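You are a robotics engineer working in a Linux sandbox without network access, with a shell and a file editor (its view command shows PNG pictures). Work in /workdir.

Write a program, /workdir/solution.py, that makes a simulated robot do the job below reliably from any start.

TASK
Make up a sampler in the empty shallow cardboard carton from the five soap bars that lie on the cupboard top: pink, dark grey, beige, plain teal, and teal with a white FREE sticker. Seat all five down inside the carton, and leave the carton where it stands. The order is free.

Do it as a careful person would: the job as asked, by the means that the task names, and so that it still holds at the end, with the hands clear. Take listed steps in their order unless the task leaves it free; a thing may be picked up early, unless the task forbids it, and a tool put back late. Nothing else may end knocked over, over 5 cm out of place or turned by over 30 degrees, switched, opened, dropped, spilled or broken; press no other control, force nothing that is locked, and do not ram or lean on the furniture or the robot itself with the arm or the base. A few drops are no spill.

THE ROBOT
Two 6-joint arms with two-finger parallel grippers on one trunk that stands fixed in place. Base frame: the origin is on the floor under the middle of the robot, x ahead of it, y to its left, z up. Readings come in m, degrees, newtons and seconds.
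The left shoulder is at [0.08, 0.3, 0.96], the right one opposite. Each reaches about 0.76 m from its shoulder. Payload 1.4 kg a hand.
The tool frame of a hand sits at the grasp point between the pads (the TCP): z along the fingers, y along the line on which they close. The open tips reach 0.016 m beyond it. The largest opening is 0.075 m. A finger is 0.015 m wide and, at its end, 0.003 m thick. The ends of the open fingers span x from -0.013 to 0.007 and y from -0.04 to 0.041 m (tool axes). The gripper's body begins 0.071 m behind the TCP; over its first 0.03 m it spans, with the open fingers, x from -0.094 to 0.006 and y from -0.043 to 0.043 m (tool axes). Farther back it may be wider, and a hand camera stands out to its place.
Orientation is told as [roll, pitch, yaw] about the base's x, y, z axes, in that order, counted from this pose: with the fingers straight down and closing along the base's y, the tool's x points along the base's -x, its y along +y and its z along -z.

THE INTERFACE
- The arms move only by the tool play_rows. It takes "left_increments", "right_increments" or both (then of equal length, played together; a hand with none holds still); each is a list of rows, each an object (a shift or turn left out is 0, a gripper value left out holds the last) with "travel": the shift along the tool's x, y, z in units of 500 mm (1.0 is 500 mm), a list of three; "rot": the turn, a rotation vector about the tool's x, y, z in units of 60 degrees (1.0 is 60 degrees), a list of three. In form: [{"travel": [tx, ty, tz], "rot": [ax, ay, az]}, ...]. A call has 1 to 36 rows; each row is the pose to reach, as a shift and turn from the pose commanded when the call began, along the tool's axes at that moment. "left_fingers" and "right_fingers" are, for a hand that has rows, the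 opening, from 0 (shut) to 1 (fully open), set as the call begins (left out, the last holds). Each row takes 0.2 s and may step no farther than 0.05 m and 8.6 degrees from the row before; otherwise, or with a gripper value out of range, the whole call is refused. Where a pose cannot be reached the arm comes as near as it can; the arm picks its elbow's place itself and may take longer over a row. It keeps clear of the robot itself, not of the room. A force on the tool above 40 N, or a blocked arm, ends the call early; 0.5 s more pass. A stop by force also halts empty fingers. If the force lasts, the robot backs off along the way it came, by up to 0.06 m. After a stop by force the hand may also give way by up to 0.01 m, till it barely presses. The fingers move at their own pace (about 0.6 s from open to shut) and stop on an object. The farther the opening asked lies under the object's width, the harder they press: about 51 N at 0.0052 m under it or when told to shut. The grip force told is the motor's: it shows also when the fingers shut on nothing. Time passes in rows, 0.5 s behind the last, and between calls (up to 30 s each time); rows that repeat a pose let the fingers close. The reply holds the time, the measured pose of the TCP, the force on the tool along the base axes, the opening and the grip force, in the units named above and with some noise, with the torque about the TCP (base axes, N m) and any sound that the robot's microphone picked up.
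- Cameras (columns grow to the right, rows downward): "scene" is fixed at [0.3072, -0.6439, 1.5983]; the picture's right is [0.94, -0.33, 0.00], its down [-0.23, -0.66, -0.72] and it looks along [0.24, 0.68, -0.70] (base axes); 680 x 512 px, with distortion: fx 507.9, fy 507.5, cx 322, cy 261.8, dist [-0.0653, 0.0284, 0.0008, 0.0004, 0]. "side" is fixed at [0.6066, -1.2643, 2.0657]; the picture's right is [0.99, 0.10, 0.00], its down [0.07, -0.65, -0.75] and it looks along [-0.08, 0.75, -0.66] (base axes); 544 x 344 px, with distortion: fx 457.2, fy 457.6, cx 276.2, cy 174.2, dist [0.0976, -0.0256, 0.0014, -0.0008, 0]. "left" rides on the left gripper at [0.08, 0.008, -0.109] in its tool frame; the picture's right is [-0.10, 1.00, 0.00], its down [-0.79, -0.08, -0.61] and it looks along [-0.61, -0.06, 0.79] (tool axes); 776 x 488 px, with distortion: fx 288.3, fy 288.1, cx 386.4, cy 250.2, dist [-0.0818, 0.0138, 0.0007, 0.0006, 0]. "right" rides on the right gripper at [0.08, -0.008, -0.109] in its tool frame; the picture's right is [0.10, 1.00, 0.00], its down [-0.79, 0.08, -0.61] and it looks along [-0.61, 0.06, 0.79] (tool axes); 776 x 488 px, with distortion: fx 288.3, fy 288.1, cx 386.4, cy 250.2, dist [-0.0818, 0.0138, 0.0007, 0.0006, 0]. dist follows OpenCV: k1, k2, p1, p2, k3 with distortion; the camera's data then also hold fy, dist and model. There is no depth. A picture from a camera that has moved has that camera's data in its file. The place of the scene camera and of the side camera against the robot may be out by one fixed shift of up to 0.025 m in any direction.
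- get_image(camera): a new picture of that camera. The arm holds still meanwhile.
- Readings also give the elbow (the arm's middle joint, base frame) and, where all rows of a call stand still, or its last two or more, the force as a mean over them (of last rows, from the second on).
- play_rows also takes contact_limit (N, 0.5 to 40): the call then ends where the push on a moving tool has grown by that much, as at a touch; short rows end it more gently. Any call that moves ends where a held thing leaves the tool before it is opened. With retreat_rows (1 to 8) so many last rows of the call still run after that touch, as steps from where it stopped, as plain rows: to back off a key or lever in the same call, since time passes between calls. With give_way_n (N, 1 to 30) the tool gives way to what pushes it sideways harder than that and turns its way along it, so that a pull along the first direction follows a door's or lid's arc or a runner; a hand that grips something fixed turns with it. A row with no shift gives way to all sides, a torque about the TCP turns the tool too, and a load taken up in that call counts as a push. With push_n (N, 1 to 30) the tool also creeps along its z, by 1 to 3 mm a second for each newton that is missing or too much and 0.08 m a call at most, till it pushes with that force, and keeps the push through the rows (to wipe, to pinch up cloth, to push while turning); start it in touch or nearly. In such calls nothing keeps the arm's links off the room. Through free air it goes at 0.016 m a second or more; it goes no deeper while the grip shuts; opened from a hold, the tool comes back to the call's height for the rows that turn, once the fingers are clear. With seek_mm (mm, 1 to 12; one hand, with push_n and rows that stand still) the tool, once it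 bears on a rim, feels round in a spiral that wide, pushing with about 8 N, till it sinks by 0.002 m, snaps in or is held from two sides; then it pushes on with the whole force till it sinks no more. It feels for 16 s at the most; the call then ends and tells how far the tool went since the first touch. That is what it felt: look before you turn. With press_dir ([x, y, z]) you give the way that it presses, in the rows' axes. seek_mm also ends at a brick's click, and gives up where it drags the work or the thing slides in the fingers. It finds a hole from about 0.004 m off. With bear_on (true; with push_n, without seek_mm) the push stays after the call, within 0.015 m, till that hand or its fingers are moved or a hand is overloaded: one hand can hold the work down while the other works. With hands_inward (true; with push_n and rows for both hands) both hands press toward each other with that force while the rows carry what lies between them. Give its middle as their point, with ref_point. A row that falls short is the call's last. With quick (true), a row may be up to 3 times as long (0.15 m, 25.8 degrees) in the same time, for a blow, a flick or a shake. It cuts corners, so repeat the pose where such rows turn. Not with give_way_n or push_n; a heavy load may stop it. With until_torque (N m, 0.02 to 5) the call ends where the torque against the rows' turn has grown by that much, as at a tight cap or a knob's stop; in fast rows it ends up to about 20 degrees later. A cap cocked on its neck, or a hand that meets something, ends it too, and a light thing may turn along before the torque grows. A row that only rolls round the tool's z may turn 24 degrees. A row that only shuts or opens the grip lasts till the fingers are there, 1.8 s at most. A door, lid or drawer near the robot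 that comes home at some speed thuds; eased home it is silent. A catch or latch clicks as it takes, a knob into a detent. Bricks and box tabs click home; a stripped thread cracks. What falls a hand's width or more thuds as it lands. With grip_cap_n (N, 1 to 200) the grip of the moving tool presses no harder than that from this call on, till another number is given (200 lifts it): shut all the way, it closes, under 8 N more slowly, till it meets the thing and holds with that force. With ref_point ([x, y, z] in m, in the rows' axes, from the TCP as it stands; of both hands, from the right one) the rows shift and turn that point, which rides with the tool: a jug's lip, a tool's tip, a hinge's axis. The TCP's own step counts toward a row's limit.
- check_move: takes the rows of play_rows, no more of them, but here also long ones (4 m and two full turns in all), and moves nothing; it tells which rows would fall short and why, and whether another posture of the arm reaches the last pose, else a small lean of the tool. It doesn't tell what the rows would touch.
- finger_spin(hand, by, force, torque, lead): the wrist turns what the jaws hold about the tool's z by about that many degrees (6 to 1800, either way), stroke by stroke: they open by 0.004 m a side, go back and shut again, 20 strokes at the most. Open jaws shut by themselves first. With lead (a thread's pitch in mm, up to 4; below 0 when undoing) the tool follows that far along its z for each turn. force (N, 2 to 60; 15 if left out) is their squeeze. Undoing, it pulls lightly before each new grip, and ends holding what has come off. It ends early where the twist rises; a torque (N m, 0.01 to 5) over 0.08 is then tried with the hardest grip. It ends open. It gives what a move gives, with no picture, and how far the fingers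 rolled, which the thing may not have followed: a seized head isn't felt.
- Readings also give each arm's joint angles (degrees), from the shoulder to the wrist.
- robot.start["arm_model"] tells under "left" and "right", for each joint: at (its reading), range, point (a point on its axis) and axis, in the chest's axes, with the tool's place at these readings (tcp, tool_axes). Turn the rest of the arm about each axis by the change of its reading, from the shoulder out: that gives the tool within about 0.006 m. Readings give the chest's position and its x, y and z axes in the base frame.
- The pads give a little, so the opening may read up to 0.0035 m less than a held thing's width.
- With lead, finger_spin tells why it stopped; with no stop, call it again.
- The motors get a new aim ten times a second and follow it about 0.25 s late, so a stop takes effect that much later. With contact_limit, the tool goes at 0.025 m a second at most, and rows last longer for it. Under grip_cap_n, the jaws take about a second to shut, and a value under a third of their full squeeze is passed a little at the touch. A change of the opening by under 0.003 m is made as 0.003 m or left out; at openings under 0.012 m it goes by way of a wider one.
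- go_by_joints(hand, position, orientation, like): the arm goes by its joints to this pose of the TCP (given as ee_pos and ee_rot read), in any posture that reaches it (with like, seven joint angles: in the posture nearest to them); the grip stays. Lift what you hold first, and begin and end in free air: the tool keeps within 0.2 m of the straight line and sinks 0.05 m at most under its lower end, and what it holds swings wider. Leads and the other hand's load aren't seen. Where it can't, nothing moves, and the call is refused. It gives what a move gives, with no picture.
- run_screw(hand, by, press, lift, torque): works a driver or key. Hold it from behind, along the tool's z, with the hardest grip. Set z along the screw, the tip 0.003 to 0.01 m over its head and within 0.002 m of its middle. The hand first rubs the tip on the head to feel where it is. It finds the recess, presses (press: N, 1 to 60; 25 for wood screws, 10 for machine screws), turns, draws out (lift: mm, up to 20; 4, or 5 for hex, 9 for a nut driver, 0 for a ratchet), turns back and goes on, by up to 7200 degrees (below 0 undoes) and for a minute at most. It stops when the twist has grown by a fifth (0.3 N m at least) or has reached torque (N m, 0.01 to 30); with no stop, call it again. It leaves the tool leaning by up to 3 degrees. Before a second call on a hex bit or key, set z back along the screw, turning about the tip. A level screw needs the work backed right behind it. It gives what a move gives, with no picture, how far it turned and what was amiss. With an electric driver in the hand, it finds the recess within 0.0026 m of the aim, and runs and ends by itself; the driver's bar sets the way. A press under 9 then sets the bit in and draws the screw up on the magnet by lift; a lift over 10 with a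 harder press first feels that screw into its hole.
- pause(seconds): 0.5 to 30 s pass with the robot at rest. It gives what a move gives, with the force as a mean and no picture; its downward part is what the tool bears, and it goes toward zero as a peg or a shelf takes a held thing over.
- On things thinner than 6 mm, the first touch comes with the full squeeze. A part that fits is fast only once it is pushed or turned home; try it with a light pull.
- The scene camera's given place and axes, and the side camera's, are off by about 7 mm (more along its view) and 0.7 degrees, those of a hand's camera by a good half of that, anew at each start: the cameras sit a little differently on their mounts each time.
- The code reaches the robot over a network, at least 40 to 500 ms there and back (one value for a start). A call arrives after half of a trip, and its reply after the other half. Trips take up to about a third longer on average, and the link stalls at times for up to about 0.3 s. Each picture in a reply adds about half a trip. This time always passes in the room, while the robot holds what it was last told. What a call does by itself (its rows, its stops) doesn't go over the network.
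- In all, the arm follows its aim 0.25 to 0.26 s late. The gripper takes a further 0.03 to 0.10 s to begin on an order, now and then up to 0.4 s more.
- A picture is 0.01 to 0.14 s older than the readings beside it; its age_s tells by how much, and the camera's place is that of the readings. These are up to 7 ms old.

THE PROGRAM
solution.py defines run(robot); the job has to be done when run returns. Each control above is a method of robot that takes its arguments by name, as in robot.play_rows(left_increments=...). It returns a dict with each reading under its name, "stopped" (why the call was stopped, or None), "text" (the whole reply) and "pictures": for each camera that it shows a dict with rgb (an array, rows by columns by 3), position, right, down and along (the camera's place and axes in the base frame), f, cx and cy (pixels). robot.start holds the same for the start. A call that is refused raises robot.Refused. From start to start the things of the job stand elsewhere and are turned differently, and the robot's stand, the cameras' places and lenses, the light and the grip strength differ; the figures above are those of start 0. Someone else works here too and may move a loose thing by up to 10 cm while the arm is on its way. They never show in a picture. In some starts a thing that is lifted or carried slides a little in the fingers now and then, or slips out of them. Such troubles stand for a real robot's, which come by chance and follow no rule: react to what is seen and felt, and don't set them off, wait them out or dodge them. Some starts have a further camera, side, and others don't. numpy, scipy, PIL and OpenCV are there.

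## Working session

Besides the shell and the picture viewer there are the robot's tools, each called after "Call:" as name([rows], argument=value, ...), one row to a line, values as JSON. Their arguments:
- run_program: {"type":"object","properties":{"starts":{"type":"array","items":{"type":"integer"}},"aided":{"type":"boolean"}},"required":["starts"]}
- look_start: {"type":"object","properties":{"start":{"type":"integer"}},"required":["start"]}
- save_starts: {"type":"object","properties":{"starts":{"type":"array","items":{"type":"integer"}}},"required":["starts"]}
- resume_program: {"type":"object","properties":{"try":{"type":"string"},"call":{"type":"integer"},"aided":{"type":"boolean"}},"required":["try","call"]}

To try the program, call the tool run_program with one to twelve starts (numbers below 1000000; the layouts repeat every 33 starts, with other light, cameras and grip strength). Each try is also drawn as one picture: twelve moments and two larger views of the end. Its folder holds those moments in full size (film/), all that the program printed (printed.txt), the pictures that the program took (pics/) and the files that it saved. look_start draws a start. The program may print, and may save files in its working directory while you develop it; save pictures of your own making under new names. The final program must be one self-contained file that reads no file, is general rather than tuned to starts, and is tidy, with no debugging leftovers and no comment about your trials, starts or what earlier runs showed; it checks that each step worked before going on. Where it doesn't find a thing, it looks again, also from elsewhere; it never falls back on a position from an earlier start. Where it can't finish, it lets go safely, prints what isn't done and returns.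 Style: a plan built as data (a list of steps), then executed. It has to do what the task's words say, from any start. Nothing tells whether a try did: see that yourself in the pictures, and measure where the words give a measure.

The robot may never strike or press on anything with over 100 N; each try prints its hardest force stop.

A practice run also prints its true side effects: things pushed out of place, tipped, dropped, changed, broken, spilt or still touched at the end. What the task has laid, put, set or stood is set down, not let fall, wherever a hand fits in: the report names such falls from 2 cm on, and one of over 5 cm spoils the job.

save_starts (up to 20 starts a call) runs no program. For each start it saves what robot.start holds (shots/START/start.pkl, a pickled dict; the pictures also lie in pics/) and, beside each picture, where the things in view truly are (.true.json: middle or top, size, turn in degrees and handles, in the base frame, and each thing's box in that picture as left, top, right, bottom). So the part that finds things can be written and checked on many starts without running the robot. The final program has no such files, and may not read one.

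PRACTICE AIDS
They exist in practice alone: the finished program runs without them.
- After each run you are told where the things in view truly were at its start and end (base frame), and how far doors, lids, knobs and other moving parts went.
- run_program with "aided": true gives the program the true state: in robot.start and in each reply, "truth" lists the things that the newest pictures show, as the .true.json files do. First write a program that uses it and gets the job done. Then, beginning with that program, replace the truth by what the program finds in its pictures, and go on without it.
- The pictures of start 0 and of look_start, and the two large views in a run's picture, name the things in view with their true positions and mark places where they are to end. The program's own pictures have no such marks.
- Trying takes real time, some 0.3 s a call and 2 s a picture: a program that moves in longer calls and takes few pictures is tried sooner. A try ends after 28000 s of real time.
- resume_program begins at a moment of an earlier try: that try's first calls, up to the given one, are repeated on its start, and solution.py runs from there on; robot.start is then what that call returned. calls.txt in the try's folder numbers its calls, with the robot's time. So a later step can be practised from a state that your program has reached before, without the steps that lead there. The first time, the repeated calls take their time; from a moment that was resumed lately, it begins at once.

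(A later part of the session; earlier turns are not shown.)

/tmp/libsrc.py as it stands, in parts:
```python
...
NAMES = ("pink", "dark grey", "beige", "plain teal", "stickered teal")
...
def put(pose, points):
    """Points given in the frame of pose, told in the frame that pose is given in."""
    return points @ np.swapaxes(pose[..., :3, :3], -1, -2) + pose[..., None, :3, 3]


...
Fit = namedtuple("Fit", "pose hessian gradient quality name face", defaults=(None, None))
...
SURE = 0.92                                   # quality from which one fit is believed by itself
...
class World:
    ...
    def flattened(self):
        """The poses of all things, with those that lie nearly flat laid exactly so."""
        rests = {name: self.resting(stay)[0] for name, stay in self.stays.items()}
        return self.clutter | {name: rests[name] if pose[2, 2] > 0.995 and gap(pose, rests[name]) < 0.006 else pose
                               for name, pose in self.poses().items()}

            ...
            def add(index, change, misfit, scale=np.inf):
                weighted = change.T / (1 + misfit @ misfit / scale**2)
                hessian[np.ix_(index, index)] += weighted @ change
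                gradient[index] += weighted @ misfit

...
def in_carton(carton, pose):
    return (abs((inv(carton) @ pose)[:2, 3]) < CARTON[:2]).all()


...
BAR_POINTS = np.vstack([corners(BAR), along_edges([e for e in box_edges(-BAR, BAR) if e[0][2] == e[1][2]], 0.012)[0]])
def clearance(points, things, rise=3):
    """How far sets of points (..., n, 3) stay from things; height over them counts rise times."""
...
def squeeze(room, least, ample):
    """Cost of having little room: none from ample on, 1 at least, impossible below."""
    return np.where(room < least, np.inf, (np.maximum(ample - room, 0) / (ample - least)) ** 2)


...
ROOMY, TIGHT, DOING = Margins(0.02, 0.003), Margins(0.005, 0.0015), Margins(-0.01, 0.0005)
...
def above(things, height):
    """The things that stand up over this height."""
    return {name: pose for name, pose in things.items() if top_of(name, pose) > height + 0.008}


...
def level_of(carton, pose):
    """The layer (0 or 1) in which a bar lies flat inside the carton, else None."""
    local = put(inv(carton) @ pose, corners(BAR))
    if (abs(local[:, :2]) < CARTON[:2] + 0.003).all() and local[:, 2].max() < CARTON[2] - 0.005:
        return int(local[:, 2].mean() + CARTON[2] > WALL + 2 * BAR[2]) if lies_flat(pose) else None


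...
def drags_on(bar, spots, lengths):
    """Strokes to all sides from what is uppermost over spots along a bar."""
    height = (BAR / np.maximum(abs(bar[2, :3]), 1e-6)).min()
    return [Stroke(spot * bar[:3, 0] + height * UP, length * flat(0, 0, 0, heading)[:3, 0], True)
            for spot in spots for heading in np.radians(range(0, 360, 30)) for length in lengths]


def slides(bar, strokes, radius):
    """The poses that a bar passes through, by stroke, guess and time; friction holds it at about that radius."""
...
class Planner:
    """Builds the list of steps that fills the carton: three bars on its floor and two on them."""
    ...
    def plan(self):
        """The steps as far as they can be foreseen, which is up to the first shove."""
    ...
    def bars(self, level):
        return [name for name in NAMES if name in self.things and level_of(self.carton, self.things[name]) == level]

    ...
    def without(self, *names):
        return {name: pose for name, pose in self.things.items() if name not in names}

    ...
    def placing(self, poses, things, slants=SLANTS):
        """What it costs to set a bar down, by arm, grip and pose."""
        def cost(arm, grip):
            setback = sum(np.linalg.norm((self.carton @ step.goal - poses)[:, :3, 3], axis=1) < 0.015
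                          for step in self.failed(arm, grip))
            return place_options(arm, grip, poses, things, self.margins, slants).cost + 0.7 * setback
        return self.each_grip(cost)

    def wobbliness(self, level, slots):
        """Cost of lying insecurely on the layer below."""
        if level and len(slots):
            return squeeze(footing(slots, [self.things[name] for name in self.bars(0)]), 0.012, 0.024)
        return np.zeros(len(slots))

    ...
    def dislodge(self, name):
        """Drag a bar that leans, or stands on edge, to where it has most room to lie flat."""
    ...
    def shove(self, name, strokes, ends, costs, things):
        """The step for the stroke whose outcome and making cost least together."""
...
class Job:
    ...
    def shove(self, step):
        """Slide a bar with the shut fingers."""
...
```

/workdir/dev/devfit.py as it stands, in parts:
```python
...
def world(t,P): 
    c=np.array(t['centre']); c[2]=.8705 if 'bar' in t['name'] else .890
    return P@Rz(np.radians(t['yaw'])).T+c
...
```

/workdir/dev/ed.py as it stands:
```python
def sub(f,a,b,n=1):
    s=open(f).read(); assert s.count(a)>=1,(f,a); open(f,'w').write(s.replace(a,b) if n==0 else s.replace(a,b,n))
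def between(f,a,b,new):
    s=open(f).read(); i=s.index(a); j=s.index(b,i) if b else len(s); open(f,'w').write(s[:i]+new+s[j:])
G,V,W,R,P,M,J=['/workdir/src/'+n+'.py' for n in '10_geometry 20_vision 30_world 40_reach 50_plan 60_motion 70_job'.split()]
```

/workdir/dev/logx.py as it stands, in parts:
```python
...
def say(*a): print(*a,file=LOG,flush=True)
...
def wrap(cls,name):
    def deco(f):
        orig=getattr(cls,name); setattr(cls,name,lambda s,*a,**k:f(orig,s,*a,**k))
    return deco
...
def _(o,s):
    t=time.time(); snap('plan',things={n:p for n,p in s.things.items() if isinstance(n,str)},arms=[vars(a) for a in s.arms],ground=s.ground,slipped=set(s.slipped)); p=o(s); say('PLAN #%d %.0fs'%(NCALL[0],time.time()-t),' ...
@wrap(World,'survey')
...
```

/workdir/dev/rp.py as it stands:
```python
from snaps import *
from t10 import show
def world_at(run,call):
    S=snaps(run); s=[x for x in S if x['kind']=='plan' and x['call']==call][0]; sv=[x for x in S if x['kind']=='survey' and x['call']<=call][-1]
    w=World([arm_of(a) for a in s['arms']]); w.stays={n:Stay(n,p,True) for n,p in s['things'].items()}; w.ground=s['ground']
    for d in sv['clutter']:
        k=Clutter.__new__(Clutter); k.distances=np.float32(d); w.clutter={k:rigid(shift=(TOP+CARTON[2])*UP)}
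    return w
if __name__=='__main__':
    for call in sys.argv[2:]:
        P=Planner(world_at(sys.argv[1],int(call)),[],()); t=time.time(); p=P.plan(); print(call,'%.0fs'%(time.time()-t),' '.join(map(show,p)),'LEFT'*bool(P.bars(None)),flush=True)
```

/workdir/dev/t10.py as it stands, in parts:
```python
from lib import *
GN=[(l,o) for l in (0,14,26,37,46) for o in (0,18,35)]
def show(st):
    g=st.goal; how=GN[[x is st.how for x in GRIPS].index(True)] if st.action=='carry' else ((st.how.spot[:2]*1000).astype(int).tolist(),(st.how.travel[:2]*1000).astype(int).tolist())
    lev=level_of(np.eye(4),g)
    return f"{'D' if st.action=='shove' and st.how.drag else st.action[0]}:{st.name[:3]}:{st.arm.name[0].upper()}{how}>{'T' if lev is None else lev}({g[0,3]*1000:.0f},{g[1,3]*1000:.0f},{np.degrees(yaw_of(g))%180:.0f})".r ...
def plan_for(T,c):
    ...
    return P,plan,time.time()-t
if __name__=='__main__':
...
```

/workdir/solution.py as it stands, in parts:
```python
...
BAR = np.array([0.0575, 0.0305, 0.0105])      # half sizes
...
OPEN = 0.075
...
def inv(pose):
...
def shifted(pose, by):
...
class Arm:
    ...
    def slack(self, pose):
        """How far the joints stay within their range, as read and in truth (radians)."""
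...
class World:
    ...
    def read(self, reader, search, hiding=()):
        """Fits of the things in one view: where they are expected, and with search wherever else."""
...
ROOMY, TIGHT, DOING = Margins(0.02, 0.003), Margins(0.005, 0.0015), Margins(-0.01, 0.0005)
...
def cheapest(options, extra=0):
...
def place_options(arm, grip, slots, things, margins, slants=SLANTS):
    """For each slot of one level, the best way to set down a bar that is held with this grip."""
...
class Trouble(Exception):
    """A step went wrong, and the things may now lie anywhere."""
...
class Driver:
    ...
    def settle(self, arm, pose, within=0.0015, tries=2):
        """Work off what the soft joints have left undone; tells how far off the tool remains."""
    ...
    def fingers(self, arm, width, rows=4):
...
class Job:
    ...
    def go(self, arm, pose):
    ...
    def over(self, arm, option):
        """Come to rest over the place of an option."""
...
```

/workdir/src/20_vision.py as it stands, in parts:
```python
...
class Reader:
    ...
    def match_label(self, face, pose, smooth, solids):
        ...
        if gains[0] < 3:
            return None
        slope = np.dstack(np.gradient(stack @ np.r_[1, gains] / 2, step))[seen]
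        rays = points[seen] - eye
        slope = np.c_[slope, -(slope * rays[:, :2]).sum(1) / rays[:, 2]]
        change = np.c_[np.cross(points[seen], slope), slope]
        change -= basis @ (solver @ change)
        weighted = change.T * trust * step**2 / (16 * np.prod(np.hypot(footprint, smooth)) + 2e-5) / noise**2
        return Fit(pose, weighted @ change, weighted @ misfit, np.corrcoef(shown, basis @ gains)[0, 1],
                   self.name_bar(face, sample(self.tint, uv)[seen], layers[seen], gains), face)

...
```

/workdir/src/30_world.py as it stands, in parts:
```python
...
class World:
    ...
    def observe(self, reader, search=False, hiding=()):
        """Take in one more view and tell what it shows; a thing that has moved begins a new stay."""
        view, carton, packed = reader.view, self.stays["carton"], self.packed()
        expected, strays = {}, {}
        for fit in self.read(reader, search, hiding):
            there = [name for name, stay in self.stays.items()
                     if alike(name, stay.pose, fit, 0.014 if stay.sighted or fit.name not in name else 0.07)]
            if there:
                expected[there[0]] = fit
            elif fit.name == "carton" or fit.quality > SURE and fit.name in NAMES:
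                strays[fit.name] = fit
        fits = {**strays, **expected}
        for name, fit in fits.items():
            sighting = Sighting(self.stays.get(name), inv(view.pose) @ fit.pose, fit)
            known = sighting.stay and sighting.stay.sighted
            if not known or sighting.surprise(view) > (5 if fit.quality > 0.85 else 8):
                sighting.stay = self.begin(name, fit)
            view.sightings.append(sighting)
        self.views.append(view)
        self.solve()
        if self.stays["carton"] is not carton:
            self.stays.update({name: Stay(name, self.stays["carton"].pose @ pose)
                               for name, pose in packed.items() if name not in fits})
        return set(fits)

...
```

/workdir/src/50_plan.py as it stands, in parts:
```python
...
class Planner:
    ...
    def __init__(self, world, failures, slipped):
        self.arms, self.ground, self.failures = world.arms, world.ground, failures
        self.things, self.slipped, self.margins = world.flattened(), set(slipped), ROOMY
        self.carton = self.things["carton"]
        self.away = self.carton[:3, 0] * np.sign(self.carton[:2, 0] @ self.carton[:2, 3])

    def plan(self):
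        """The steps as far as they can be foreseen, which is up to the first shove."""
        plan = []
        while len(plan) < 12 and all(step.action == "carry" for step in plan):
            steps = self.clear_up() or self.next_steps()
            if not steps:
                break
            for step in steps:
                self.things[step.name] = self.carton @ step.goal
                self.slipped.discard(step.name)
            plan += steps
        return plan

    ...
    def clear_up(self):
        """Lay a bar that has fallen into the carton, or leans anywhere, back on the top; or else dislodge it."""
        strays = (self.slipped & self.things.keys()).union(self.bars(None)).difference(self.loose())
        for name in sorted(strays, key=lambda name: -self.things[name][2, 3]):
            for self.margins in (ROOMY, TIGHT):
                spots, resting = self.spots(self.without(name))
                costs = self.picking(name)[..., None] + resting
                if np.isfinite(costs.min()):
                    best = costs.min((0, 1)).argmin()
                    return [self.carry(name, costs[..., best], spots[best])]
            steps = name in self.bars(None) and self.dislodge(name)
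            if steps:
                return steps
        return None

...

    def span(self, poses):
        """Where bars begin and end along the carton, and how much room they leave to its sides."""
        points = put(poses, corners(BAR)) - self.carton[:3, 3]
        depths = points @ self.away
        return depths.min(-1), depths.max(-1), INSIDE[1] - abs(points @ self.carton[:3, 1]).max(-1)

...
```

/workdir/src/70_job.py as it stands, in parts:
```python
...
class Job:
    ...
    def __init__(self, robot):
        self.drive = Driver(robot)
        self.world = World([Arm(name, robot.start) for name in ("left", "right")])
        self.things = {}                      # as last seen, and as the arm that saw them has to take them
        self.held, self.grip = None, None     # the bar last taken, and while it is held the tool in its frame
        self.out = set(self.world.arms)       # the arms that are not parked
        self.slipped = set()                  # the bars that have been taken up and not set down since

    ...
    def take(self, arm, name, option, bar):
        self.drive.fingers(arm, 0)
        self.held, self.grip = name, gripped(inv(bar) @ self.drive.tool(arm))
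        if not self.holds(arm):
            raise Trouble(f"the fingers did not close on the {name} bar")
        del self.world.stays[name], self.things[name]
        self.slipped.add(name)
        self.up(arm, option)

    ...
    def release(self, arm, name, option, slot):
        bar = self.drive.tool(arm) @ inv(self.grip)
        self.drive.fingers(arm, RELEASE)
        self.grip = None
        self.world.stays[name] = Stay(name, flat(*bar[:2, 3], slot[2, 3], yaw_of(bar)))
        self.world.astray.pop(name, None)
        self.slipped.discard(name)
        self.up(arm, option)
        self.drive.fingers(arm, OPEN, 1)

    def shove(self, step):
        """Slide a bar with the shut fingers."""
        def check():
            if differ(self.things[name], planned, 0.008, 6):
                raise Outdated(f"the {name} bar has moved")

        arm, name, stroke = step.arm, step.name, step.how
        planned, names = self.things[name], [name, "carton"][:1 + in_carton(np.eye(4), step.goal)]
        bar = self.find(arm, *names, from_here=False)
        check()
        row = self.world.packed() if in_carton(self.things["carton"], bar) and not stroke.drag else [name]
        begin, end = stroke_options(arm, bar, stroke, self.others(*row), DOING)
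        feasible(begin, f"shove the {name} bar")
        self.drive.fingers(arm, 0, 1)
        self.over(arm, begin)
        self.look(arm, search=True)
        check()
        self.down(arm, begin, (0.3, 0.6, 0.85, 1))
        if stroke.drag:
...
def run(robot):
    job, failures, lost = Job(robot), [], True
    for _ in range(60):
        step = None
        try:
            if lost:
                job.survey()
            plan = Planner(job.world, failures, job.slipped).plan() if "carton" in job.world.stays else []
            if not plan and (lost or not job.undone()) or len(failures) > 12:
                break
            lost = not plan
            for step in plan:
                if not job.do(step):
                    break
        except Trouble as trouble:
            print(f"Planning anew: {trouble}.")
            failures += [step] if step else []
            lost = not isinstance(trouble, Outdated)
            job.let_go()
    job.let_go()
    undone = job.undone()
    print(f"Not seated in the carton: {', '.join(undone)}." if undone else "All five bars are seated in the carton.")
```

```bash
cd /workdir/dev; cp -r ../src /tmp/src_v5; cat ../src/10_geometry.py; cat ../runs/024_start12/printed.txt | tail -20; grep -E 'STEP|DROP|HUNT|SURVEY|TROUBLE|END|Error|PLAN' ../runs/024_start12/log.txt | cut -c1-220
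```

```text
"""Pack five soap bars into the shallow carton, flat and in two layers.

The hand cameras find the bars (by their labels) and the carton (by its outline), and every
picture also refines a model of each arm's errors. From what has been seen a plan is built as a
list of steps. The steps are executed and checked one by one, and the plan is built anew
whenever the world turns out to differ from it.
"""
import contextlib
import functools
import itertools
from collections import namedtuple

import cv2
import numpy as np
from scipy.spatial.transform import Rotation

NAMES = ("pink", "dark grey", "beige", "plain teal", "stickered teal")
TOP = 0.86                                    # height of the cupboard top
BAR = np.array([0.0575, 0.0305, 0.0105])      # half sizes
CARTON = np.array([0.131, 0.079, 0.030])
WALL = 0.003
FLOOR, RIM = TOP + WALL, TOP + 2 * CARTON[2]
OPEN = 0.075
UP = np.array([0.0, 0.0, 1.0])


# ---------------------------------------------------------------------------------- geometry

def rigid(turn=(0, 0, 0), shift=(0, 0, 0)):
    """4 x 4 pose (or a stack of them) from a rotation vector and a shift."""
    turn, shift = np.broadcast_arrays(np.array(turn, float), np.array(shift, float))
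    pose = np.zeros(turn.shape[:-1] + (4, 4))
    pose[..., :3, :3] = Rotation.from_rotvec(turn.reshape(-1, 3).copy()).as_matrix().reshape(turn.shape + (3,))
    pose[..., :3, 3], pose[..., 3, 3] = shift, 1
    return pose


def screw(x):
    return rigid(x[:3], x[3:])


def unscrew(pose):
    return np.r_[Rotation.from_matrix(pose[:3, :3]).as_rotvec(), pose[:3, 3]]


def inv(pose):
    return np.linalg.inv(pose)


def put(pose, points):
    """Points given in the frame of pose, told in the frame that pose is given in."""
    return points @ np.swapaxes(pose[..., :3, :3], -1, -2) + pose[..., None, :3, 3]


def adjoint(pose):
    turn, shift = pose[:3, :3], pose[:3, 3]
    return np.block([[turn, np.zeros((3, 3))], [np.cross(shift, turn.T).T, turn]])


def flat(x, y, z, yaw):
    return rigid((0, 0, yaw), (x, y, z))


def yaw_of(pose):
    return np.arctan2(pose[..., 1, 0], pose[..., 0, 0])


def shifted(pose, by):
    return rigid(shift=by) @ pose


def blend(a, b, share):
    """Poses on the straight way from a to b."""
    share = np.asarray(share, float)[..., None]
    pose = a @ rigid(share * unscrew(inv(a) @ b)[:3])
    pose[..., :3, 3] = a[:3, 3] + share * (b[:3, 3] - a[:3, 3])
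    return pose


def apart(a, b):
    """Distance and angle between two poses."""
    step = unscrew(inv(a) @ b)
    return np.linalg.norm(step[3:]), np.linalg.norm(step[:3])


def gap(a, b):
    return np.linalg.norm(a[:3, 3] - b[:3, 3])


def aligned(pose, like):
    """The pose of a box, or that with its other end foremost, whichever is nearer to the given one."""
    return pose @ rigid(np.pi * UP * (pose[:3, 0] @ like[:3, 0] < 0))


def differ(a, b, distance, degrees):
    """Whether two poses of a bar or of the carton differ by more than that, either end foremost."""
    return not np.all(np.less(apart(aligned(a, b), b), (distance, np.radians(degrees))))


def lies_flat(pose):
    return pose[2, 2] > 0.99


def lattice(*axes):
    return np.stack(np.meshgrid(*axes, indexing="ij"), -1).reshape(-1, len(axes))


def corners(half):
    return lattice(*[(-h, h) for h in half])


def half_of(name):
    return CARTON if name == "carton" else BAR


def solids_of(name, pose):
    """A thing as a list of boxes (pose, half sizes)."""
    if name != "carton":
        return [(pose, BAR)]
    walls = []
    for axis, sign in itertools.product((0, 1), (-1, 1)):
        half, middle = CARTON.copy(), np.zeros(3)
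        half[axis], middle[axis] = WALL / 2, sign * (CARTON[axis] - WALL / 2)
        walls.append((pose @ rigid(shift=middle), half))
    return walls


class Arm:
    """Kinematics of one arm, with the errors between its readings and the truth."""

    AXES = np.array([[0, 0, 1], [0, 1, 0], [0, 1, 0], [0, 1, 0], [1, 0, 0], [0, 0, 1]], float)
    LINKS = np.array([[0.02, 0, 0], [0, 0, 0.264], [-0.06, 0, 0.245], [0, 0, 0.074],
                      [0, 0, 0], [0.044, 0, 0.1663]])
    LOW = np.radians([-100, -80, 31, -84, -80, -112])
    HIGH = np.radians([100, 110, 165, 84, 80, 112])
    # Spread of the errors: base (turn, shift), joint zeros, camera mount (turn, shift).
    SPREAD = np.r_[[0.015] * 3, [0.012] * 3, np.radians([1, 1.5, 1.5, 4, 4, 4]),
                   [0.006] * 3, [0.004] * 3]

    def __init__(self, name, start):
        self.name, self.side = name, 1 if name == "left" else -1
        self.foot = np.array([0.06, 0.3 * self.side, start["chest position"][2]])
        self.mount = inv(self.reading(start)) @ camera_pose(start["pictures"][name])
        self.base, self.zeros, self.seat = np.eye(4), np.zeros(6), np.eye(4)

    def reading(self, reply):
        turn = Rotation.from_euler("xyz", reply[self.name + "_ee_rot"], degrees=True)
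        return rigid(turn.as_rotvec(), reply[self.name + "_ee_pos"]) @ rigid((0, np.pi, 0))

    def frames(self, joints):
        frames = [rigid(shift=self.foot)]
        for turn, link in zip(rigid(self.AXES * joints[:, None]), rigid(shift=self.LINKS)):
            frames.append(frames[-1] @ turn @ link)
        return frames

    def invert(self, pose):
        """Joint angles of the ideal arm; out of reach, the elbow comes out straight."""
        turn = pose[..., :3, :3]
        wrist = pose[..., :3, 3] - turn @ self.LINKS[5] - self.foot
        swing = np.arctan2(wrist[..., 1], wrist[..., 0])
        cos, sin = np.cos(swing)[..., None], np.sin(swing)[..., None]
        ahead = cos * turn[..., 0, :] + sin * turn[..., 1, :]
        across = cos * turn[..., 1, :] - sin * turn[..., 0, :]
        pitch = np.arctan2(ahead[..., 2], turn[..., 2, 2]) % (2 * np.pi)
        out = np.hypot(wrist[..., 0], wrist[..., 1]) - self.LINKS[0, 0] - self.LINKS[3, 2] * np.sin(pitch)
        up = wrist[..., 2] - self.LINKS[3, 2] * np.cos(pitch)
        upper, fore = np.linalg.norm(self.LINKS[1:3], axis=1)
        bend = np.arccos(np.clip((out**2 + up**2 - upper**2 - fore**2) / (2 * upper * fore), -1, 1))
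        shoulder = np.arctan2(out, up) - np.arctan2(fore * np.sin(bend), upper + fore * np.cos(bend))
        elbow = bend - np.arctan2(self.LINKS[2, 0], self.LINKS[2, 2])
        return np.stack([swing, shoulder, elbow, pitch - shoulder - elbow,
                         -np.arcsin(np.clip(across[..., 2], -1, 1)),
                         np.arctan2(across[..., 0], across[..., 1])], -1)

    def tool(self, joints):
        """Where the tool truly is at these joint readings."""
        return self.base @ self.frames(joints + self.zeros)[-1]

    def camera(self, joints):
        return self.tool(joints) @ self.mount @ self.seat

    def joints_for(self, pose):
        return self.invert(inv(self.base) @ pose) - self.zeros

    def slack(self, pose):
        """How far the joints stay within their range, as read and in truth (radians)."""
        joints = self.joints_for(pose)
        return np.min([np.minimum(q - self.LOW, self.HIGH - q).min(-1)
                       for q in (joints, joints + self.zeros)], axis=0)


def camera_pose(picture):
    axes = np.column_stack([picture["right"], picture["down"], picture["along"]])
    return rigid(Rotation.from_matrix(axes).as_rotvec(), picture["position"])


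def hand_pose(point, heading, lean=0.0, tilt=0.0):
    """Tool pose whose fingers point down, leant towards heading and tilted sideways."""
    heading, lean, tilt = (np.asarray(a, float)[..., None] for a in (heading, lean, tilt))
    x, y, z = np.eye(3)
    return rigid(heading * z, point) @ rigid(tilt * x) @ rigid((np.pi - lean) * y)
Planning anew: injected drop.
Planning anew: injected drop.
Planning anew: the left arm was stopped: stopped in row 3 (left hand): the held thing left the tool; the commanded pose is now the measured one.
Planning anew: the left arm was stopped: stopped in row 3 (left hand): the held thing left the tool; the commanded pose is now the measured one.
All five bars are seated in the carton.
SURVEY #28 52s ctpb ctpb ctpb ct ctb ctspd ctsd cs csd c cd cspdb c(559,10,890|169) t(625,200,870|-50) s(452,-186,870|-172) p(435,199,870|162) d(541,-310,871|100) b(451,336,871|56)
PLAN #28 26s c:sti:R(46,18)>0(-82,-7,90) c:pin:L(46,0)>0(-6,-7,90) c:dar:R(46,0)>0(76,-7,90) c:bei:L(46,0)>1(-57,-17,180) c:pla:L(37,0)>1(53,-0,105)
STEP #28 t=125 c:sti:R(46,18)>0(-82,-7,90)
DROP stickered teal inside by -7
  TROUBLE #45 Trouble injected drop w 0.0750
SURVEY #72 28s tcsbp tcbp tcbp tc tcb tcd tcsd csd csd cs csd csbp t(626,200,871|-50) c(560,13,890|169) s(567,-141,870|-118) d(542,-309,871|100) b(452,336,871|56) p(435,200,870|162)
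PLAN #72 18s c:dar:R(37,18)>0(-70,-0,90) c:pin:L(14,0)>0(-0,0,90) c:sti:R(46,0)>0(76,-7,90) c:bei:L(46,0)>1(-57,-17,180) c:pla:L(37,0)>1(53,-0,105)
STEP #72 t=249 c:dar:R(37,18)>0(-70,-0,90)
PLAN #101 9s c:pin:L(37,0)>0(-6,7,90) c:sti:R(46,0)>0(76,-7,90) c:bei:L(46,0)>1(-57,-17,0) c:pla:L(37,0)>1(53,-0,105)
STEP #101 t=301 c:pin:L(37,0)>0(-6,7,90)
DROP pink inside by -5
  TROUBLE #116 Trouble injected drop w 0.0745
SURVEY #143 25s tdscpb tdcpb tdcpb tdc tdcpb tdcp tdsc dsc sc dsc dsc dscpb t(625,200,870|-50) d(636,-1,874|-99) s(566,-141,870|-118) c(559,12,890|169) p(530,162,870|130) b(451,336,871|56)
PLAN #143 8s c:bei:L(26,0)>0(-6,7,90) c:sti:R(46,0)>0(76,7,90) c:pin:L(46,0)>1(-57,-17,180) c:pla:L(37,0)>1(53,0,105)
STEP #143 t=409 c:bei:L(26,0)>0(-6,7,90)
  TROUBLE #166 Trouble the left arm was stopped: stopped in row 3 (left hand): the held thing left the tool; the commanded pose is no w 0.0000
HUNT beige [537.4  16.7 897. ] 73s ('back', np.float64(0.92), '(572,1,873|-100)')
SURVEY #193 95s tdscpb tdcpb tdcp tdcb tdcpb tdcpb tdscb dsc sc dscb dscb dscpb t(624,200,870|-50) d(637,-1,874|-98) s(566,-141,870|-118) c(559,12,890|169) p(530,162,870|130) b(570,0,874|-99)
PLAN #193 8s c:sti:R(46,0)>0(74,0,105) c:pin:L(46,0)>1(-57,-17,180) c:pla:L(37,0)>1(65,0,90)
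STEP #193 t=613 c:sti:R(46,0)>0(74,0,105)
STEP #222 t=671 c:pin:L(46,0)>1(-57,-17,180)
  TROUBLE #235 Trouble the left arm was stopped: stopped in row 3 (left hand): the held thing left the tool; the commanded pose is no w 0.0000
SURVEY #264 23s ctdpsb ctdpb ctdp ctdb ctdpsb ctdpsb ctdsb cd c cdb cdb cdpsb c(559,12,890|169) t(625,200,870|-50) d(637,-2,874|-98) p(524,164,870|131) s(489,27,874|-86) b(570,-0,874|-99)
PLAN #264 7s c:pla:L(46,0)>1(-57,0,180) c:pin:L(26,0)>1(71,-0,105)
STEP #264 t=767 c:pla:L(46,0)>1(-57,0,180)
PLAN #294 2s c:pin:L(26,0)>1(71,0,105)
STEP #294 t=824 c:pin:L(26,0)>1(71,0,105)
PLAN #325 1s 
END #327 t=871
```

```bash
cd /workdir/dev; python3 - <<'E'
from ed import *
sub(V,'''        return Fit(pose, weighted @ change, weighted @ misfit, np.corrcoef(shown, basis @ gains)[0, 1],
                   self.name_bar''','''        quality = min(np.corrcoef(shown, basis @ gains)[0, 1], 0.72 + 0.33 * seen.mean())
        return Fit(pose, weighted @ change, weighted @ misfit, quality,
                   self.name_bar''')
sub(W,'''            elif fit.name == "carton" or fit.quality > SURE and fit.name in NAMES:
                strays[fit.name] = fit''','''            elif fit.name == "carton" or fit.quality > SURE and fit.name in NAMES:
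                if fit.name not in packed or in_carton(carton.pose, fit.pose):
                    strays[fit.name] = fit''')
sub(P,'''self.things, self.slipped, self.margins = world.flattened(), set(slipped), ROOMY''','''self.things, self.slipped, self.margins = world.flattened(), dict(slipped), ROOMY''')
sub(P,'''self.slipped.discard(step.name)''','''self.slipped.pop(step.name, None)''')
sub(P,'''strays = (self.slipped & self.things.keys()).union''','''strays = (self.slipped.keys() & self.things.keys()).union''')
sub(P,'''            steps = name in self.bars(None) and self.dislodge(name)
''','''            steps = self.dislodge(name) if name in self.bars(None) else self.loosen(name)
''')
sub(P,'''    def span(self, poses):''','''    def loosen(self, name):
        """Drag a bar that has fallen flat into the carton to where the fingers fit round it."""
        bar, level = self.things[name], level_of(self.carton, self.things[name])
        if self.slipped[name] >= 3 or self.bars(level + 1):
            return None
        strokes, beside = drags_on(bar, (-0.035, 0, 0.035), (0.025, 0.045)), above(self.without(name), bar[2, 3])
        ends = slides(bar, strokes, 0.064)[:, 1, -1]
        costs = (self.placing(ends, beside, [(0, 0)]).min((0, 1)) + self.wobbliness(level, ends)
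                 + 6 * squeeze(clearance(put(ends, BAR_POINTS), beside), 0.002, 0.02))
        return self.shove(name, strokes, ends, costs, self.without(name))

    def span(self, poses):''')
sub(J,'''        self.slipped = set()                  # the bars that have been taken up and not set down since''','''        self.slipped = {}                     # bars taken up and not set down since, and how often shoved since''')
sub(J,'''self.slipped.add(name)''','''self.slipped[name] = 0''')
sub(J,'''self.slipped.discard(name)''','''self.slipped.pop(name, None)''')
sub(J,'''        planned, names = self.things[name], [name, "carton"][:1 + in_carton(np.eye(4), step.goal)]
''','''        planned, names = self.things[name], [name, "carton"][:1 + in_carton(np.eye(4), step.goal)]
        if name in self.slipped:
            self.slipped[name] += 1
''')
sub(J,'''    print(f"Not seated in the carton: {', '.join(undone)}." if undone else "All five bars are seated in the carton.")''','''    print(f"Not seated in the carton: {', '.join(undone)}." if undone else "All five bars are seated in the carton.")
    for name in job.slipped:
        print(f"The {name} bar has slipped from the fingers and could not be taken up again.")''')
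sub('logx.py','slipped=set(s.slipped)','slipped=dict(s.slipped)')
E
grep -n "Planner(" *.py | head -20
python3 - <<'E'
import sys; sys.path.insert(0,'/workdir/dev')
import os; os.chdir('/workdir/dev')
from rp import *
P=Planner(world_at('024_start12',193),[],{'beige':0}); t=time.time(); p=P.plan(); print('%.0fs'%(time.time()-t),' '.join(map(show,p)), [ (s.how.drag if s.action=='shove' else '') for s in p])
E
```

```text
dropx.py:3:    plan=[s for s in Planner(job.world,[],()).plan() if s.action=='carry' and level_of(np.eye(4),s.goal) is not None]
e4.py:479:sub(J,'Planner(job.world, failures)','Planner(job.world, failures, job.slipped)')
e5.py:40:    s=open(f).read().replace('Planner(w,[])','Planner(w,[],())').replace('Planner(job.world,[])','Planner(job.world,[],())').replace('int(call)),[])','int(call)),[],())'); open(f,'w').write(s)
mc.py:23:        w.stays={n:Stay(n,p) for n,p in T.items()}; P=Planner(w,[],())
mc2.py:13:        w.stays={n:Stay(n,p) for n,p in T.items()}; w.note_ground(); P=Planner(w,[],()); st=None
rp.py:11:        P=Planner(world_at(sys.argv[1],int(call)),[],()); t=time.time(); p=P.plan(); print(call,'%.0fs'%(time.time()-t),' '.join(map(show,p)),'LEFT'*bool(P.bars(None)),flush=True)
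t10.py:8:    w=World(ideal()); w.stays={n:Stay(n,p) for n,p in T.items()}; w.note_ground(); w.clutter=fake_clutter(c); P=Planner(w,[],()); t=time.time(); plan=P.plan()
t19.py:3:w=world_at('021_start18',257); P=Planner(w,[],()); name='plain teal'
0s D:bei:L([0,0],[-38,22])>0(19,-1,91) [True]
```

```bash
cd /workdir/dev; python3 - <<'E'
from ed import *
sub(P,'''        strokes, beside = drags_on(bar, (-0.035, 0, 0.035), (0.025, 0.045)), above(self.without(name), bar[2, 3])
''','''        strokes, others = drags_on(bar, (-0.035, 0, 0.035), (0.025, 0.045)), self.without(name)
        beside = above(others, bar[2, 3] - BAR[2])
''')
sub(P,'''beside), 0.002, 0.02))
        return self.shove(name, strokes, ends, costs, self.without(name))''','''beside), 0.002, 0.02))
        return self.shove(name, strokes, ends, costs, others)''')
for f in ('mc.py','mc2.py','rp.py','t10.py'):
    s=open(f).read().replace(',[],())',',[],{})'); open(f,'w').write(s)
E
cat > injy.py <<'E'
INJ=dict(rng=None,n=0)
@wrap(Job,'place')
def _(o,job,arm,name,goal):
    if INJ['rng'] is None: INJ['rng']=np.random.default_rng(int(abs(job.things['carton'][0,3])*1e7)); INJ['at']={1,int(INJ['rng'].choice([4,5]))}
    rng=INJ['rng']; c=job.things['carton']
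    if level_of(np.eye(4),goal) is None: return o(job,arm,name,goal)
    INJ['n']+=1
    if INJ['n']-1 not in INJ['at']: return o(job,arm,name,goal)
    packed=job.world.packed(); g=goal.copy()
    if INJ['n']==2 and packed:
        near=min(packed.values(),key=lambda p:abs(p[0,3]-g[0,3])); want=rng.uniform(-.015,.004)
        g[0,3]=near[0,3]+np.sign(g[0,3]-near[0,3])*(.061+want)
    else:
        want=rng.uniform(.01,.03); a=rng.uniform(0,6.28); g[:2,3]+=want*np.array([np.cos(a),np.sin(a)])
    opt=cheapest(place_options(arm,job.grip,(c@goal)[None],{'carton':c},DOING))
    pose=shifted(opt.over,((c@g)[:3,3]-(opt.over@inv(job.grip))[:3,3])*(1,1,0))
    if arm.slack(pose)<0: pose=opt.over
    job.go(arm,pose); job.drive.settle(arm,pose); job.drive.fingers(arm,OPEN)
    say('DROP',name,'by %.0f'%(want*1000)); raise Trouble('injected drop')
E
python3 build.py logx.py injy.py; python3 -c "import ast;ast.parse(open('/workdir/solution.py').read())"
```

```text
(no output)
```

Call:
run_program(starts=[34,38,40,43], aided=true)

```text
start 34: the program ran to its end; ended at 472 s after 257 calls; force stops 0; side effects: stock mint was dropped, not set down; picture: runs/025_start34/film.png
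truly, at the start (base frame, m): soap bar middle [0.512, 0.26, 0.87], turned -177.0 degrees; soap carton middle [0.556, 0.073, 0.891], turned 22.0 degrees; soap bar middle [0.549, -0.297, 0.87], turned 13.0 degrees; soap bar middle [0.518, 0.374, 0.87], turned -15.0 degrees; soap bar middle [0.681, 0.368, 0.87], turned -26.0 degrees; stickered soap bar middle [0.527, -0.132, 0.87], turned 12.0 degrees; right cupboard door middle [0.431, -0.374, 0.67], turned to 0.0 degrees (shut 0.0, open 108.0); kitchen scale tare button middle [0.514, -0.515, 0.879], slid to -0.0 (shut 0.0, open 0.002); kitchen scale middle [0.6, -0.46, 0.869], turned -90.0 degrees; rubber stamp middle [0.802, -0.3, 0.899], turned -90.0 degrees
truly, at the end (base frame, m): soap bar middle [0.493, 0.045, 0.874], turned 97.0 degrees; soap carton middle [0.556, 0.073, 0.891], turned 22.0 degrees; soap bar middle [0.591, 0.087, 0.895], turned 83.0 degrees; soap bar middle [0.642, 0.099, 0.874], turned -68.0 degrees; soap bar middle [0.574, 0.079, 0.874], turned -71.0 degrees; stickered soap bar middle [0.501, 0.052, 0.895], turned 82.0 degrees; kitchen scale tare button middle [0.514, -0.515, 0.879], slid to -0.0 (shut 0.0, open 0.002); kitchen scale middle [0.6, -0.46, 0.869], turned -90.0 degrees
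truly, parts that move: right cupboard door turns from 0 (shut) to 108 (open) degrees: 0 at the start, 0 to 0 on the way, 0 at the end; kitchen scale tare button slides from 0 (shut) to 2 (open) mm: -0 at the start, -0 to -0 on the way, -0 at the end; left cupboard door turns from 0 (shut) to 108 (open) degrees: 0 at the start, 0 to 0 on the way, 0 at the end
Planning anew: injected drop.
Planning anew: the plain teal bar did not slide.
Planning anew: the plain teal bar did not slide.
Planning anew: the plain teal bar did not slide.
All five bars are seated in the carton.
The plain teal bar has slipped from the fingers and could not be taken up again.

start 38: the program ran to its end; ended at 855 s after 395 calls; force stops 0; side effects: stock rose was dropped, not set down; picture: runs/025_start38/film.png
truly, at the start (base frame, m): soap bar middle [0.522, 0.295, 0.87], turned -82.0 degrees; soap carton middle [0.615, 0.079, 0.891], turned -93.0 degrees; soap bar middle [0.518, -0.272, 0.87], turned -63.0 degrees; soap bar middle [0.515, 0.411, 0.87], turned -14.0 degrees; soap bar middle [0.688, 0.297, 0.87], turned 87.0 degrees; stickered soap bar middle [0.53, -0.15, 0.87], turned 0.0 degrees; right cupboard door middle [0.431, -0.374, 0.67], turned to 0.0 degrees (shut 0.0, open 108.0); kitchen scale tare button middle [0.514, -0.515, 0.879], slid to -0.0 (shut 0.0, open 0.002); kitchen scale middle [0.6, -0.46, 0.869], turned -90.0 degrees; rubber stamp middle [0.802, -0.3, 0.899], turned -90.0 degrees
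truly, at the end (base frame, m): soap bar middle [0.627, 0.149, 0.874], turned -6.0 degrees; soap carton middle [0.615, 0.079, 0.891], turned -93.0 degrees; soap bar middle [0.612, 0.018, 0.895], turned 12.0 degrees; soap bar middle [0.619, -0.006, 0.874], turned -4.0 degrees; soap bar middle [0.618, 0.141, 0.895], turned -168.0 degrees; stickered soap bar middle [0.624, 0.081, 0.874], turned -1.0 degrees; kitchen scale tare button middle [0.514, -0.515, 0.879], slid to -0.0 (shut 0.0, open 0.002); kitchen scale middle [0.6, -0.46, 0.869], turned -90.0 degrees
truly, parts that move: right cupboard door turns from 0 (shut) to 108 (open) degrees: 0 at the start, 0 to 0 on the way, 0 at the end; kitchen scale tare button slides from 0 (shut) to 2 (open) mm: -0 at the start, -0 to -0 on the way, -0 at the end; left cupboard door turns from 0 (shut) to 108 (open) degrees: 0 at the start, 0 to 0 on the way, 0 at the end
Planning anew: injected drop.
Planning anew: the pink bar did not slide.
Planning anew: the left arm was stopped: stopped in row 4 (left hand): the held thing left the tool; the commanded pose is now the measured one.
Planning anew: the left arm was stopped: stopped in row 5 (left hand): the held thing left the tool; the commanded pose is now the measured one.
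Planning anew: injected drop.
All five bars are seated in the carton.
The pink bar has slipped from the fingers and could not be taken up again.

start 40: the program ran to its end; ended at 626 s after 331 calls; force stops 0; side effects: none; picture: runs/025_start40/film.png
truly, at the start (base frame, m): soap bar middle [0.441, 0.267, 0.87], turned -129.0 degrees; soap carton middle [0.507, 0.04, 0.891], turned 169.0 degrees; soap bar middle [0.453, -0.273, 0.87], turned -23.0 degrees; soap bar middle [0.419, 0.411, 0.87], turned -30.0 degrees; soap bar middle [0.623, 0.347, 0.87], turned 159.0 degrees; stickered soap bar middle [0.403, -0.134, 0.87], turned -165.0 degrees; right cupboard door middle [0.331, -0.374, 0.67], turned to 0.0 degrees (shut 0.0, open 108.0); kitchen scale tare button middle [0.414, -0.515, 0.879], slid to -0.0 (shut 0.0, open 0.002); left cupboard door middle [0.331, 0.174, 0.67], turned to 0.0 degrees (shut 0.0, open 108.0); kitchen scale middle [0.5, -0.46, 0.869], turned -90.0 degrees; rubber stamp middle [0.702, -0.3, 0.899], turned -90.0 degrees
truly, at the end (base frame, m): soap bar middle [0.438, 0.055, 0.874], turned 79.0 degrees; soap carton middle [0.507, 0.04, 0.891], turned 169.0 degrees; soap bar middle [0.59, 0.023, 0.874], turned 78.0 degrees; soap bar middle [0.566, 0.03, 0.895], turned -131.0 degrees; soap bar middle [0.514, 0.048, 0.874], turned 79.0 degrees; stickered soap bar middle [0.459, 0.067, 0.895], turned 168.0 degrees; kitchen scale tare button middle [0.414, -0.515, 0.879], slid to -0.0 (shut 0.0, open 0.002); kitchen scale middle [0.5, -0.46, 0.869], turned -90.0 degrees; right cupboard door middle [0.331, -0.374, 0.67], turned to 0.0 degrees (shut 0.0, open 108.0)
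truly, parts that move: right cupboard door turns from 0 (shut) to 108 (open) degrees: 0 at the start, 0 to 0 on the way, 0 at the end; kitchen scale tare button slides from 0 (shut) to 2 (open) mm: -0 at the start, -0 to -0 on the way, -0 at the end; left cupboard door turns from 0 (shut) to 108 (open) degrees: 0 at the start, 0 to 0 on the way, 0 at the end
Planning anew: there is no way to take the pink bar.
Planning anew: injected drop.
Planning anew: injected drop.
All five bars are seated in the carton.

start 43: the program ran to its end; ended at 896 s after 466 calls; force stops 0; side effects: packed mint top was dropped, not set down; picture: runs/025_start43/film.png
truly, at the start (base frame, m): soap bar middle [0.47, 0.27, 0.87], turned 0.0 degrees; soap carton middle [0.504, 0.089, 0.891], turned 151.0 degrees; soap bar middle [0.428, -0.273, 0.87], turned -101.0 degrees; soap bar middle [0.474, 0.366, 0.87], turned -170.0 degrees; soap bar middle [0.692, 0.328, 0.87], turned -171.0 degrees; stickered soap bar middle [0.46, -0.106, 0.87], turned -6.0 degrees; right cupboard door middle [0.381, -0.374, 0.67], turned to 0.0 degrees (shut 0.0, open 108.0); kitchen scale tare button middle [0.464, -0.515, 0.879], slid to -0.0 (shut 0.0, open 0.002); kitchen scale middle [0.55, -0.46, 0.869], turned -90.0 degrees; rubber stamp middle [0.752, -0.3, 0.899], turned -90.0 degrees
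truly, at the end (base frame, m): soap bar middle [0.457, 0.114, 0.895], turned 77.0 degrees; soap carton middle [0.504, 0.088, 0.891], turned 152.0 degrees; soap bar middle [0.509, 0.097, 0.874], turned -118.0 degrees; soap bar middle [0.574, 0.042, 0.874], turned 62.0 degrees; soap bar middle [0.562, 0.076, 0.895], turned 152.0 degrees; stickered soap bar middle [0.419, 0.116, 0.874], turned 62.0 degrees; kitchen scale tare button middle [0.464, -0.515, 0.879], slid to -0.0 (shut 0.0, open 0.002); kitchen scale middle [0.55, -0.46, 0.869], turned -90.0 degrees; right cupboard door middle [0.381, -0.374, 0.67], turned to 0.0 degrees (shut 0.0, open 108.0)
truly, parts that move: right cupboard door turns from 0 (shut) to 108 (open) degrees: 0 at the start, 0 to 0 on the way, 0 at the end; kitchen scale tare button slides from 0 (shut) to 2 (open) mm: -0 at the start, -0 to -0 on the way, -0 at the end; left cupboard door turns from 0 (shut) to 108 (open) degrees: 0 at the start, 0 to 0 on the way, 0 at the end
Planning anew: injected drop.
Planning anew: the right arm was stopped: stopped in row 4 (right hand): the held thing left the tool; the commanded pose is now the measured one.
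Planning anew: the right arm was stopped: stopped in row 5 (right hand): the held thing left the tool; the commanded pose is now the measured one.
Planning anew: the right arm was stopped: stopped in row 1 (right hand): the held thing left the tool; the commanded pose is now the measured one.
Planning anew: injected drop.
Planning anew: the stickered teal bar did not slide.
Planning anew: the stickered teal bar did not slide.
Planning anew: the stickered teal bar did not slide.
All five bars are seated in the carton.
The stickered teal bar has slipped from the fingers and could not be taken up again.
```

```bash
cd /workdir; for s in 34 38 43; do echo == $s; grep -E 'STEP|DROP|HUNT|SURVEY|TROUBLE|END|Error|done|stroke' runs/025_start$s/log.txt | cut -c1-200 | grep -A9 -E 'DROP' | head -50; done
```

```text
== 34
DROP plain teal by -11
  TROUBLE #75 Trouble injected drop w 0.0745
SURVEY #102 25s tbcspd tbcp tbcp tbc tbcp tbcspd tbcsd cs csd bc tbcsd tbcspd t(576,83,874|-69) b(641,103,874|-69) c(555,76,890|22) s(526,-129,871|12) p(510,264,870|-177) d(548,-293,871|13)
STEP #102 t=251 D:pla:L([0,0],[-21,-12])>0(4,-4,89)
  TROUBLE #121 Outdated the plain teal bar did not slide w 0.0751
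STEP #123 t=297 D:pla:L([0,0],[-21,-12])>0(1,-3,89)
  TROUBLE #142 Outdated the plain teal bar did not slide w 0.0745
STEP #144 t=326 D:pla:R([0,0],[-21,-12])>0(0,-3,88)
  TROUBLE #160 Outdated the plain teal bar did not slide w 0.0751
STEP #162 t=358 c:pin:L(37,0)>0(-67,0,75)
== 38
DROP pink by -3
  TROUBLE #71 Trouble injected drop w 0.0747
SURVEY #98 23s cstb cspb csptb cspt csptb csptd cspd cd cd cs cspd cspd c(624,78,890|87) s(633,80,874|-1) p(635,148,874|-6) t(698,296,870|86) d(526,-272,871|-63) b(525,411,871|-15)
STEP #98 t=257 D:pin:L([34,-3],[-25,0])>0(70,11,87)
  TROUBLE #120 Outdated the pink bar did not slide w 0.0750
STEP #122 t=311 c:bei:L(46,0)>0(-82,-7,90)
  TROUBLE #135 Trouble the left arm was stopped: stopped in row 4 (left hand): the held thing left the tool; the commanded pose is no w 0.0000
SURVEY #162 21s csptb cspb csptb cspt csptb csptd cspd cd cd cs cspd cspd c(623,79,890|87) s(633,81,874|-1) p(636,149,874|-6) t(697,297,870|87) d(525,-271,871|-63) b(519,410,871|-15)
STEP #162 t=386 c:bei:L(37,18)>0(-82,-7,90)
  done False (-85,-11,-16|-90) carton (624,80,890|87)
--
DROP dark grey by 15
  TROUBLE #308 Trouble injected drop w 0.0750
SURVEY #335 21s cd cd cd cd cd cd cd c cd cd cd cd c(623,81,890|87) d(623,27,895|26) s(632,83,874|-0) b(626,-4,874|-4) p(635,151,874|-5) t(625,143,895|-168)
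STEP #335 t=740 c:dar:R(46,0)>T(-365,63,33)
  done True (-366,63,-18|-147) carton (623,81,890|87)
STEP #366 t=801 c:dar:R(46,0)>1(-62,0,105)
  done True (-61,2,6|-75) carton (622,81,890|87)
END #395 t=847
== 43
DROP dark grey by -5
  TROUBLE #78 Trouble injected drop w 0.0746
SURVEY #106 26s btscdp bcdp btscp btc btcdp btscd btscd sc sc c bc bscd b(578,43,874|61) t(696,329,870|-171) s(464,-106,871|-6) c(508,90,890|151) d(497,85,874|-119) p(474,271,871|0)
STEP #106 t=276 c:dar:R(46,0)>T(-114,268,29)
  done True (-113,269,-18|29) carton (508,90,890|151)
STEP #142 t=332 c:dar:R(46,0)>0(0,-7,90)
  done True (0,-10,-15|90) carton (508,89,890|151)
STEP #168 t=363 c:sti:R(37,0)>0(82,-0,90)
  TROUBLE #184 Trouble the right arm was stopped: stopped in row 4 (right hand): the held thing left the tool; the commanded pose is  w 0.0000
SURVEY #211 21s btsdcp bdcp btcp btc btdcp btsdc btsdc sc sc c bc bsdc b(578,42,874|61) t(696,328,870|-171) s(475,-69,871|2) d(513,98,874|-119) c(508,89,890|151) p(474,270,871|-0)
--
DROP stickered teal by 28
  TROUBLE #314 Trouble injected drop w 0.0749
SURVEY #341 23s btcdps bcdps btcps btc btcdp btcds btcd c c c bc bcds b(578,41,874|62) t(697,328,870|-171) c(508,88,890|152) d(513,97,874|-118) p(475,270,871|-0) s(420,114,874|63)
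STEP #341 t=740 D:sti:L([0,0],[25,0])>0(73,9,91)
  TROUBLE #360 Outdated the stickered teal bar did not slide w 0.0749
STEP #362 t=793 D:sti:L([0,0],[21,12])>0(78,2,91)
  TROUBLE #377 Outdated the stickered teal bar did not slide w 0.0746
STEP #379 t=825 D:sti:R([0,0],[21,12])>0(77,1,91)
  TROUBLE #394 Outdated the stickered teal bar did not slide w 0.0749
STEP #396 t=861 c:pla:L(46,0)>1(-57,-17,180)
```

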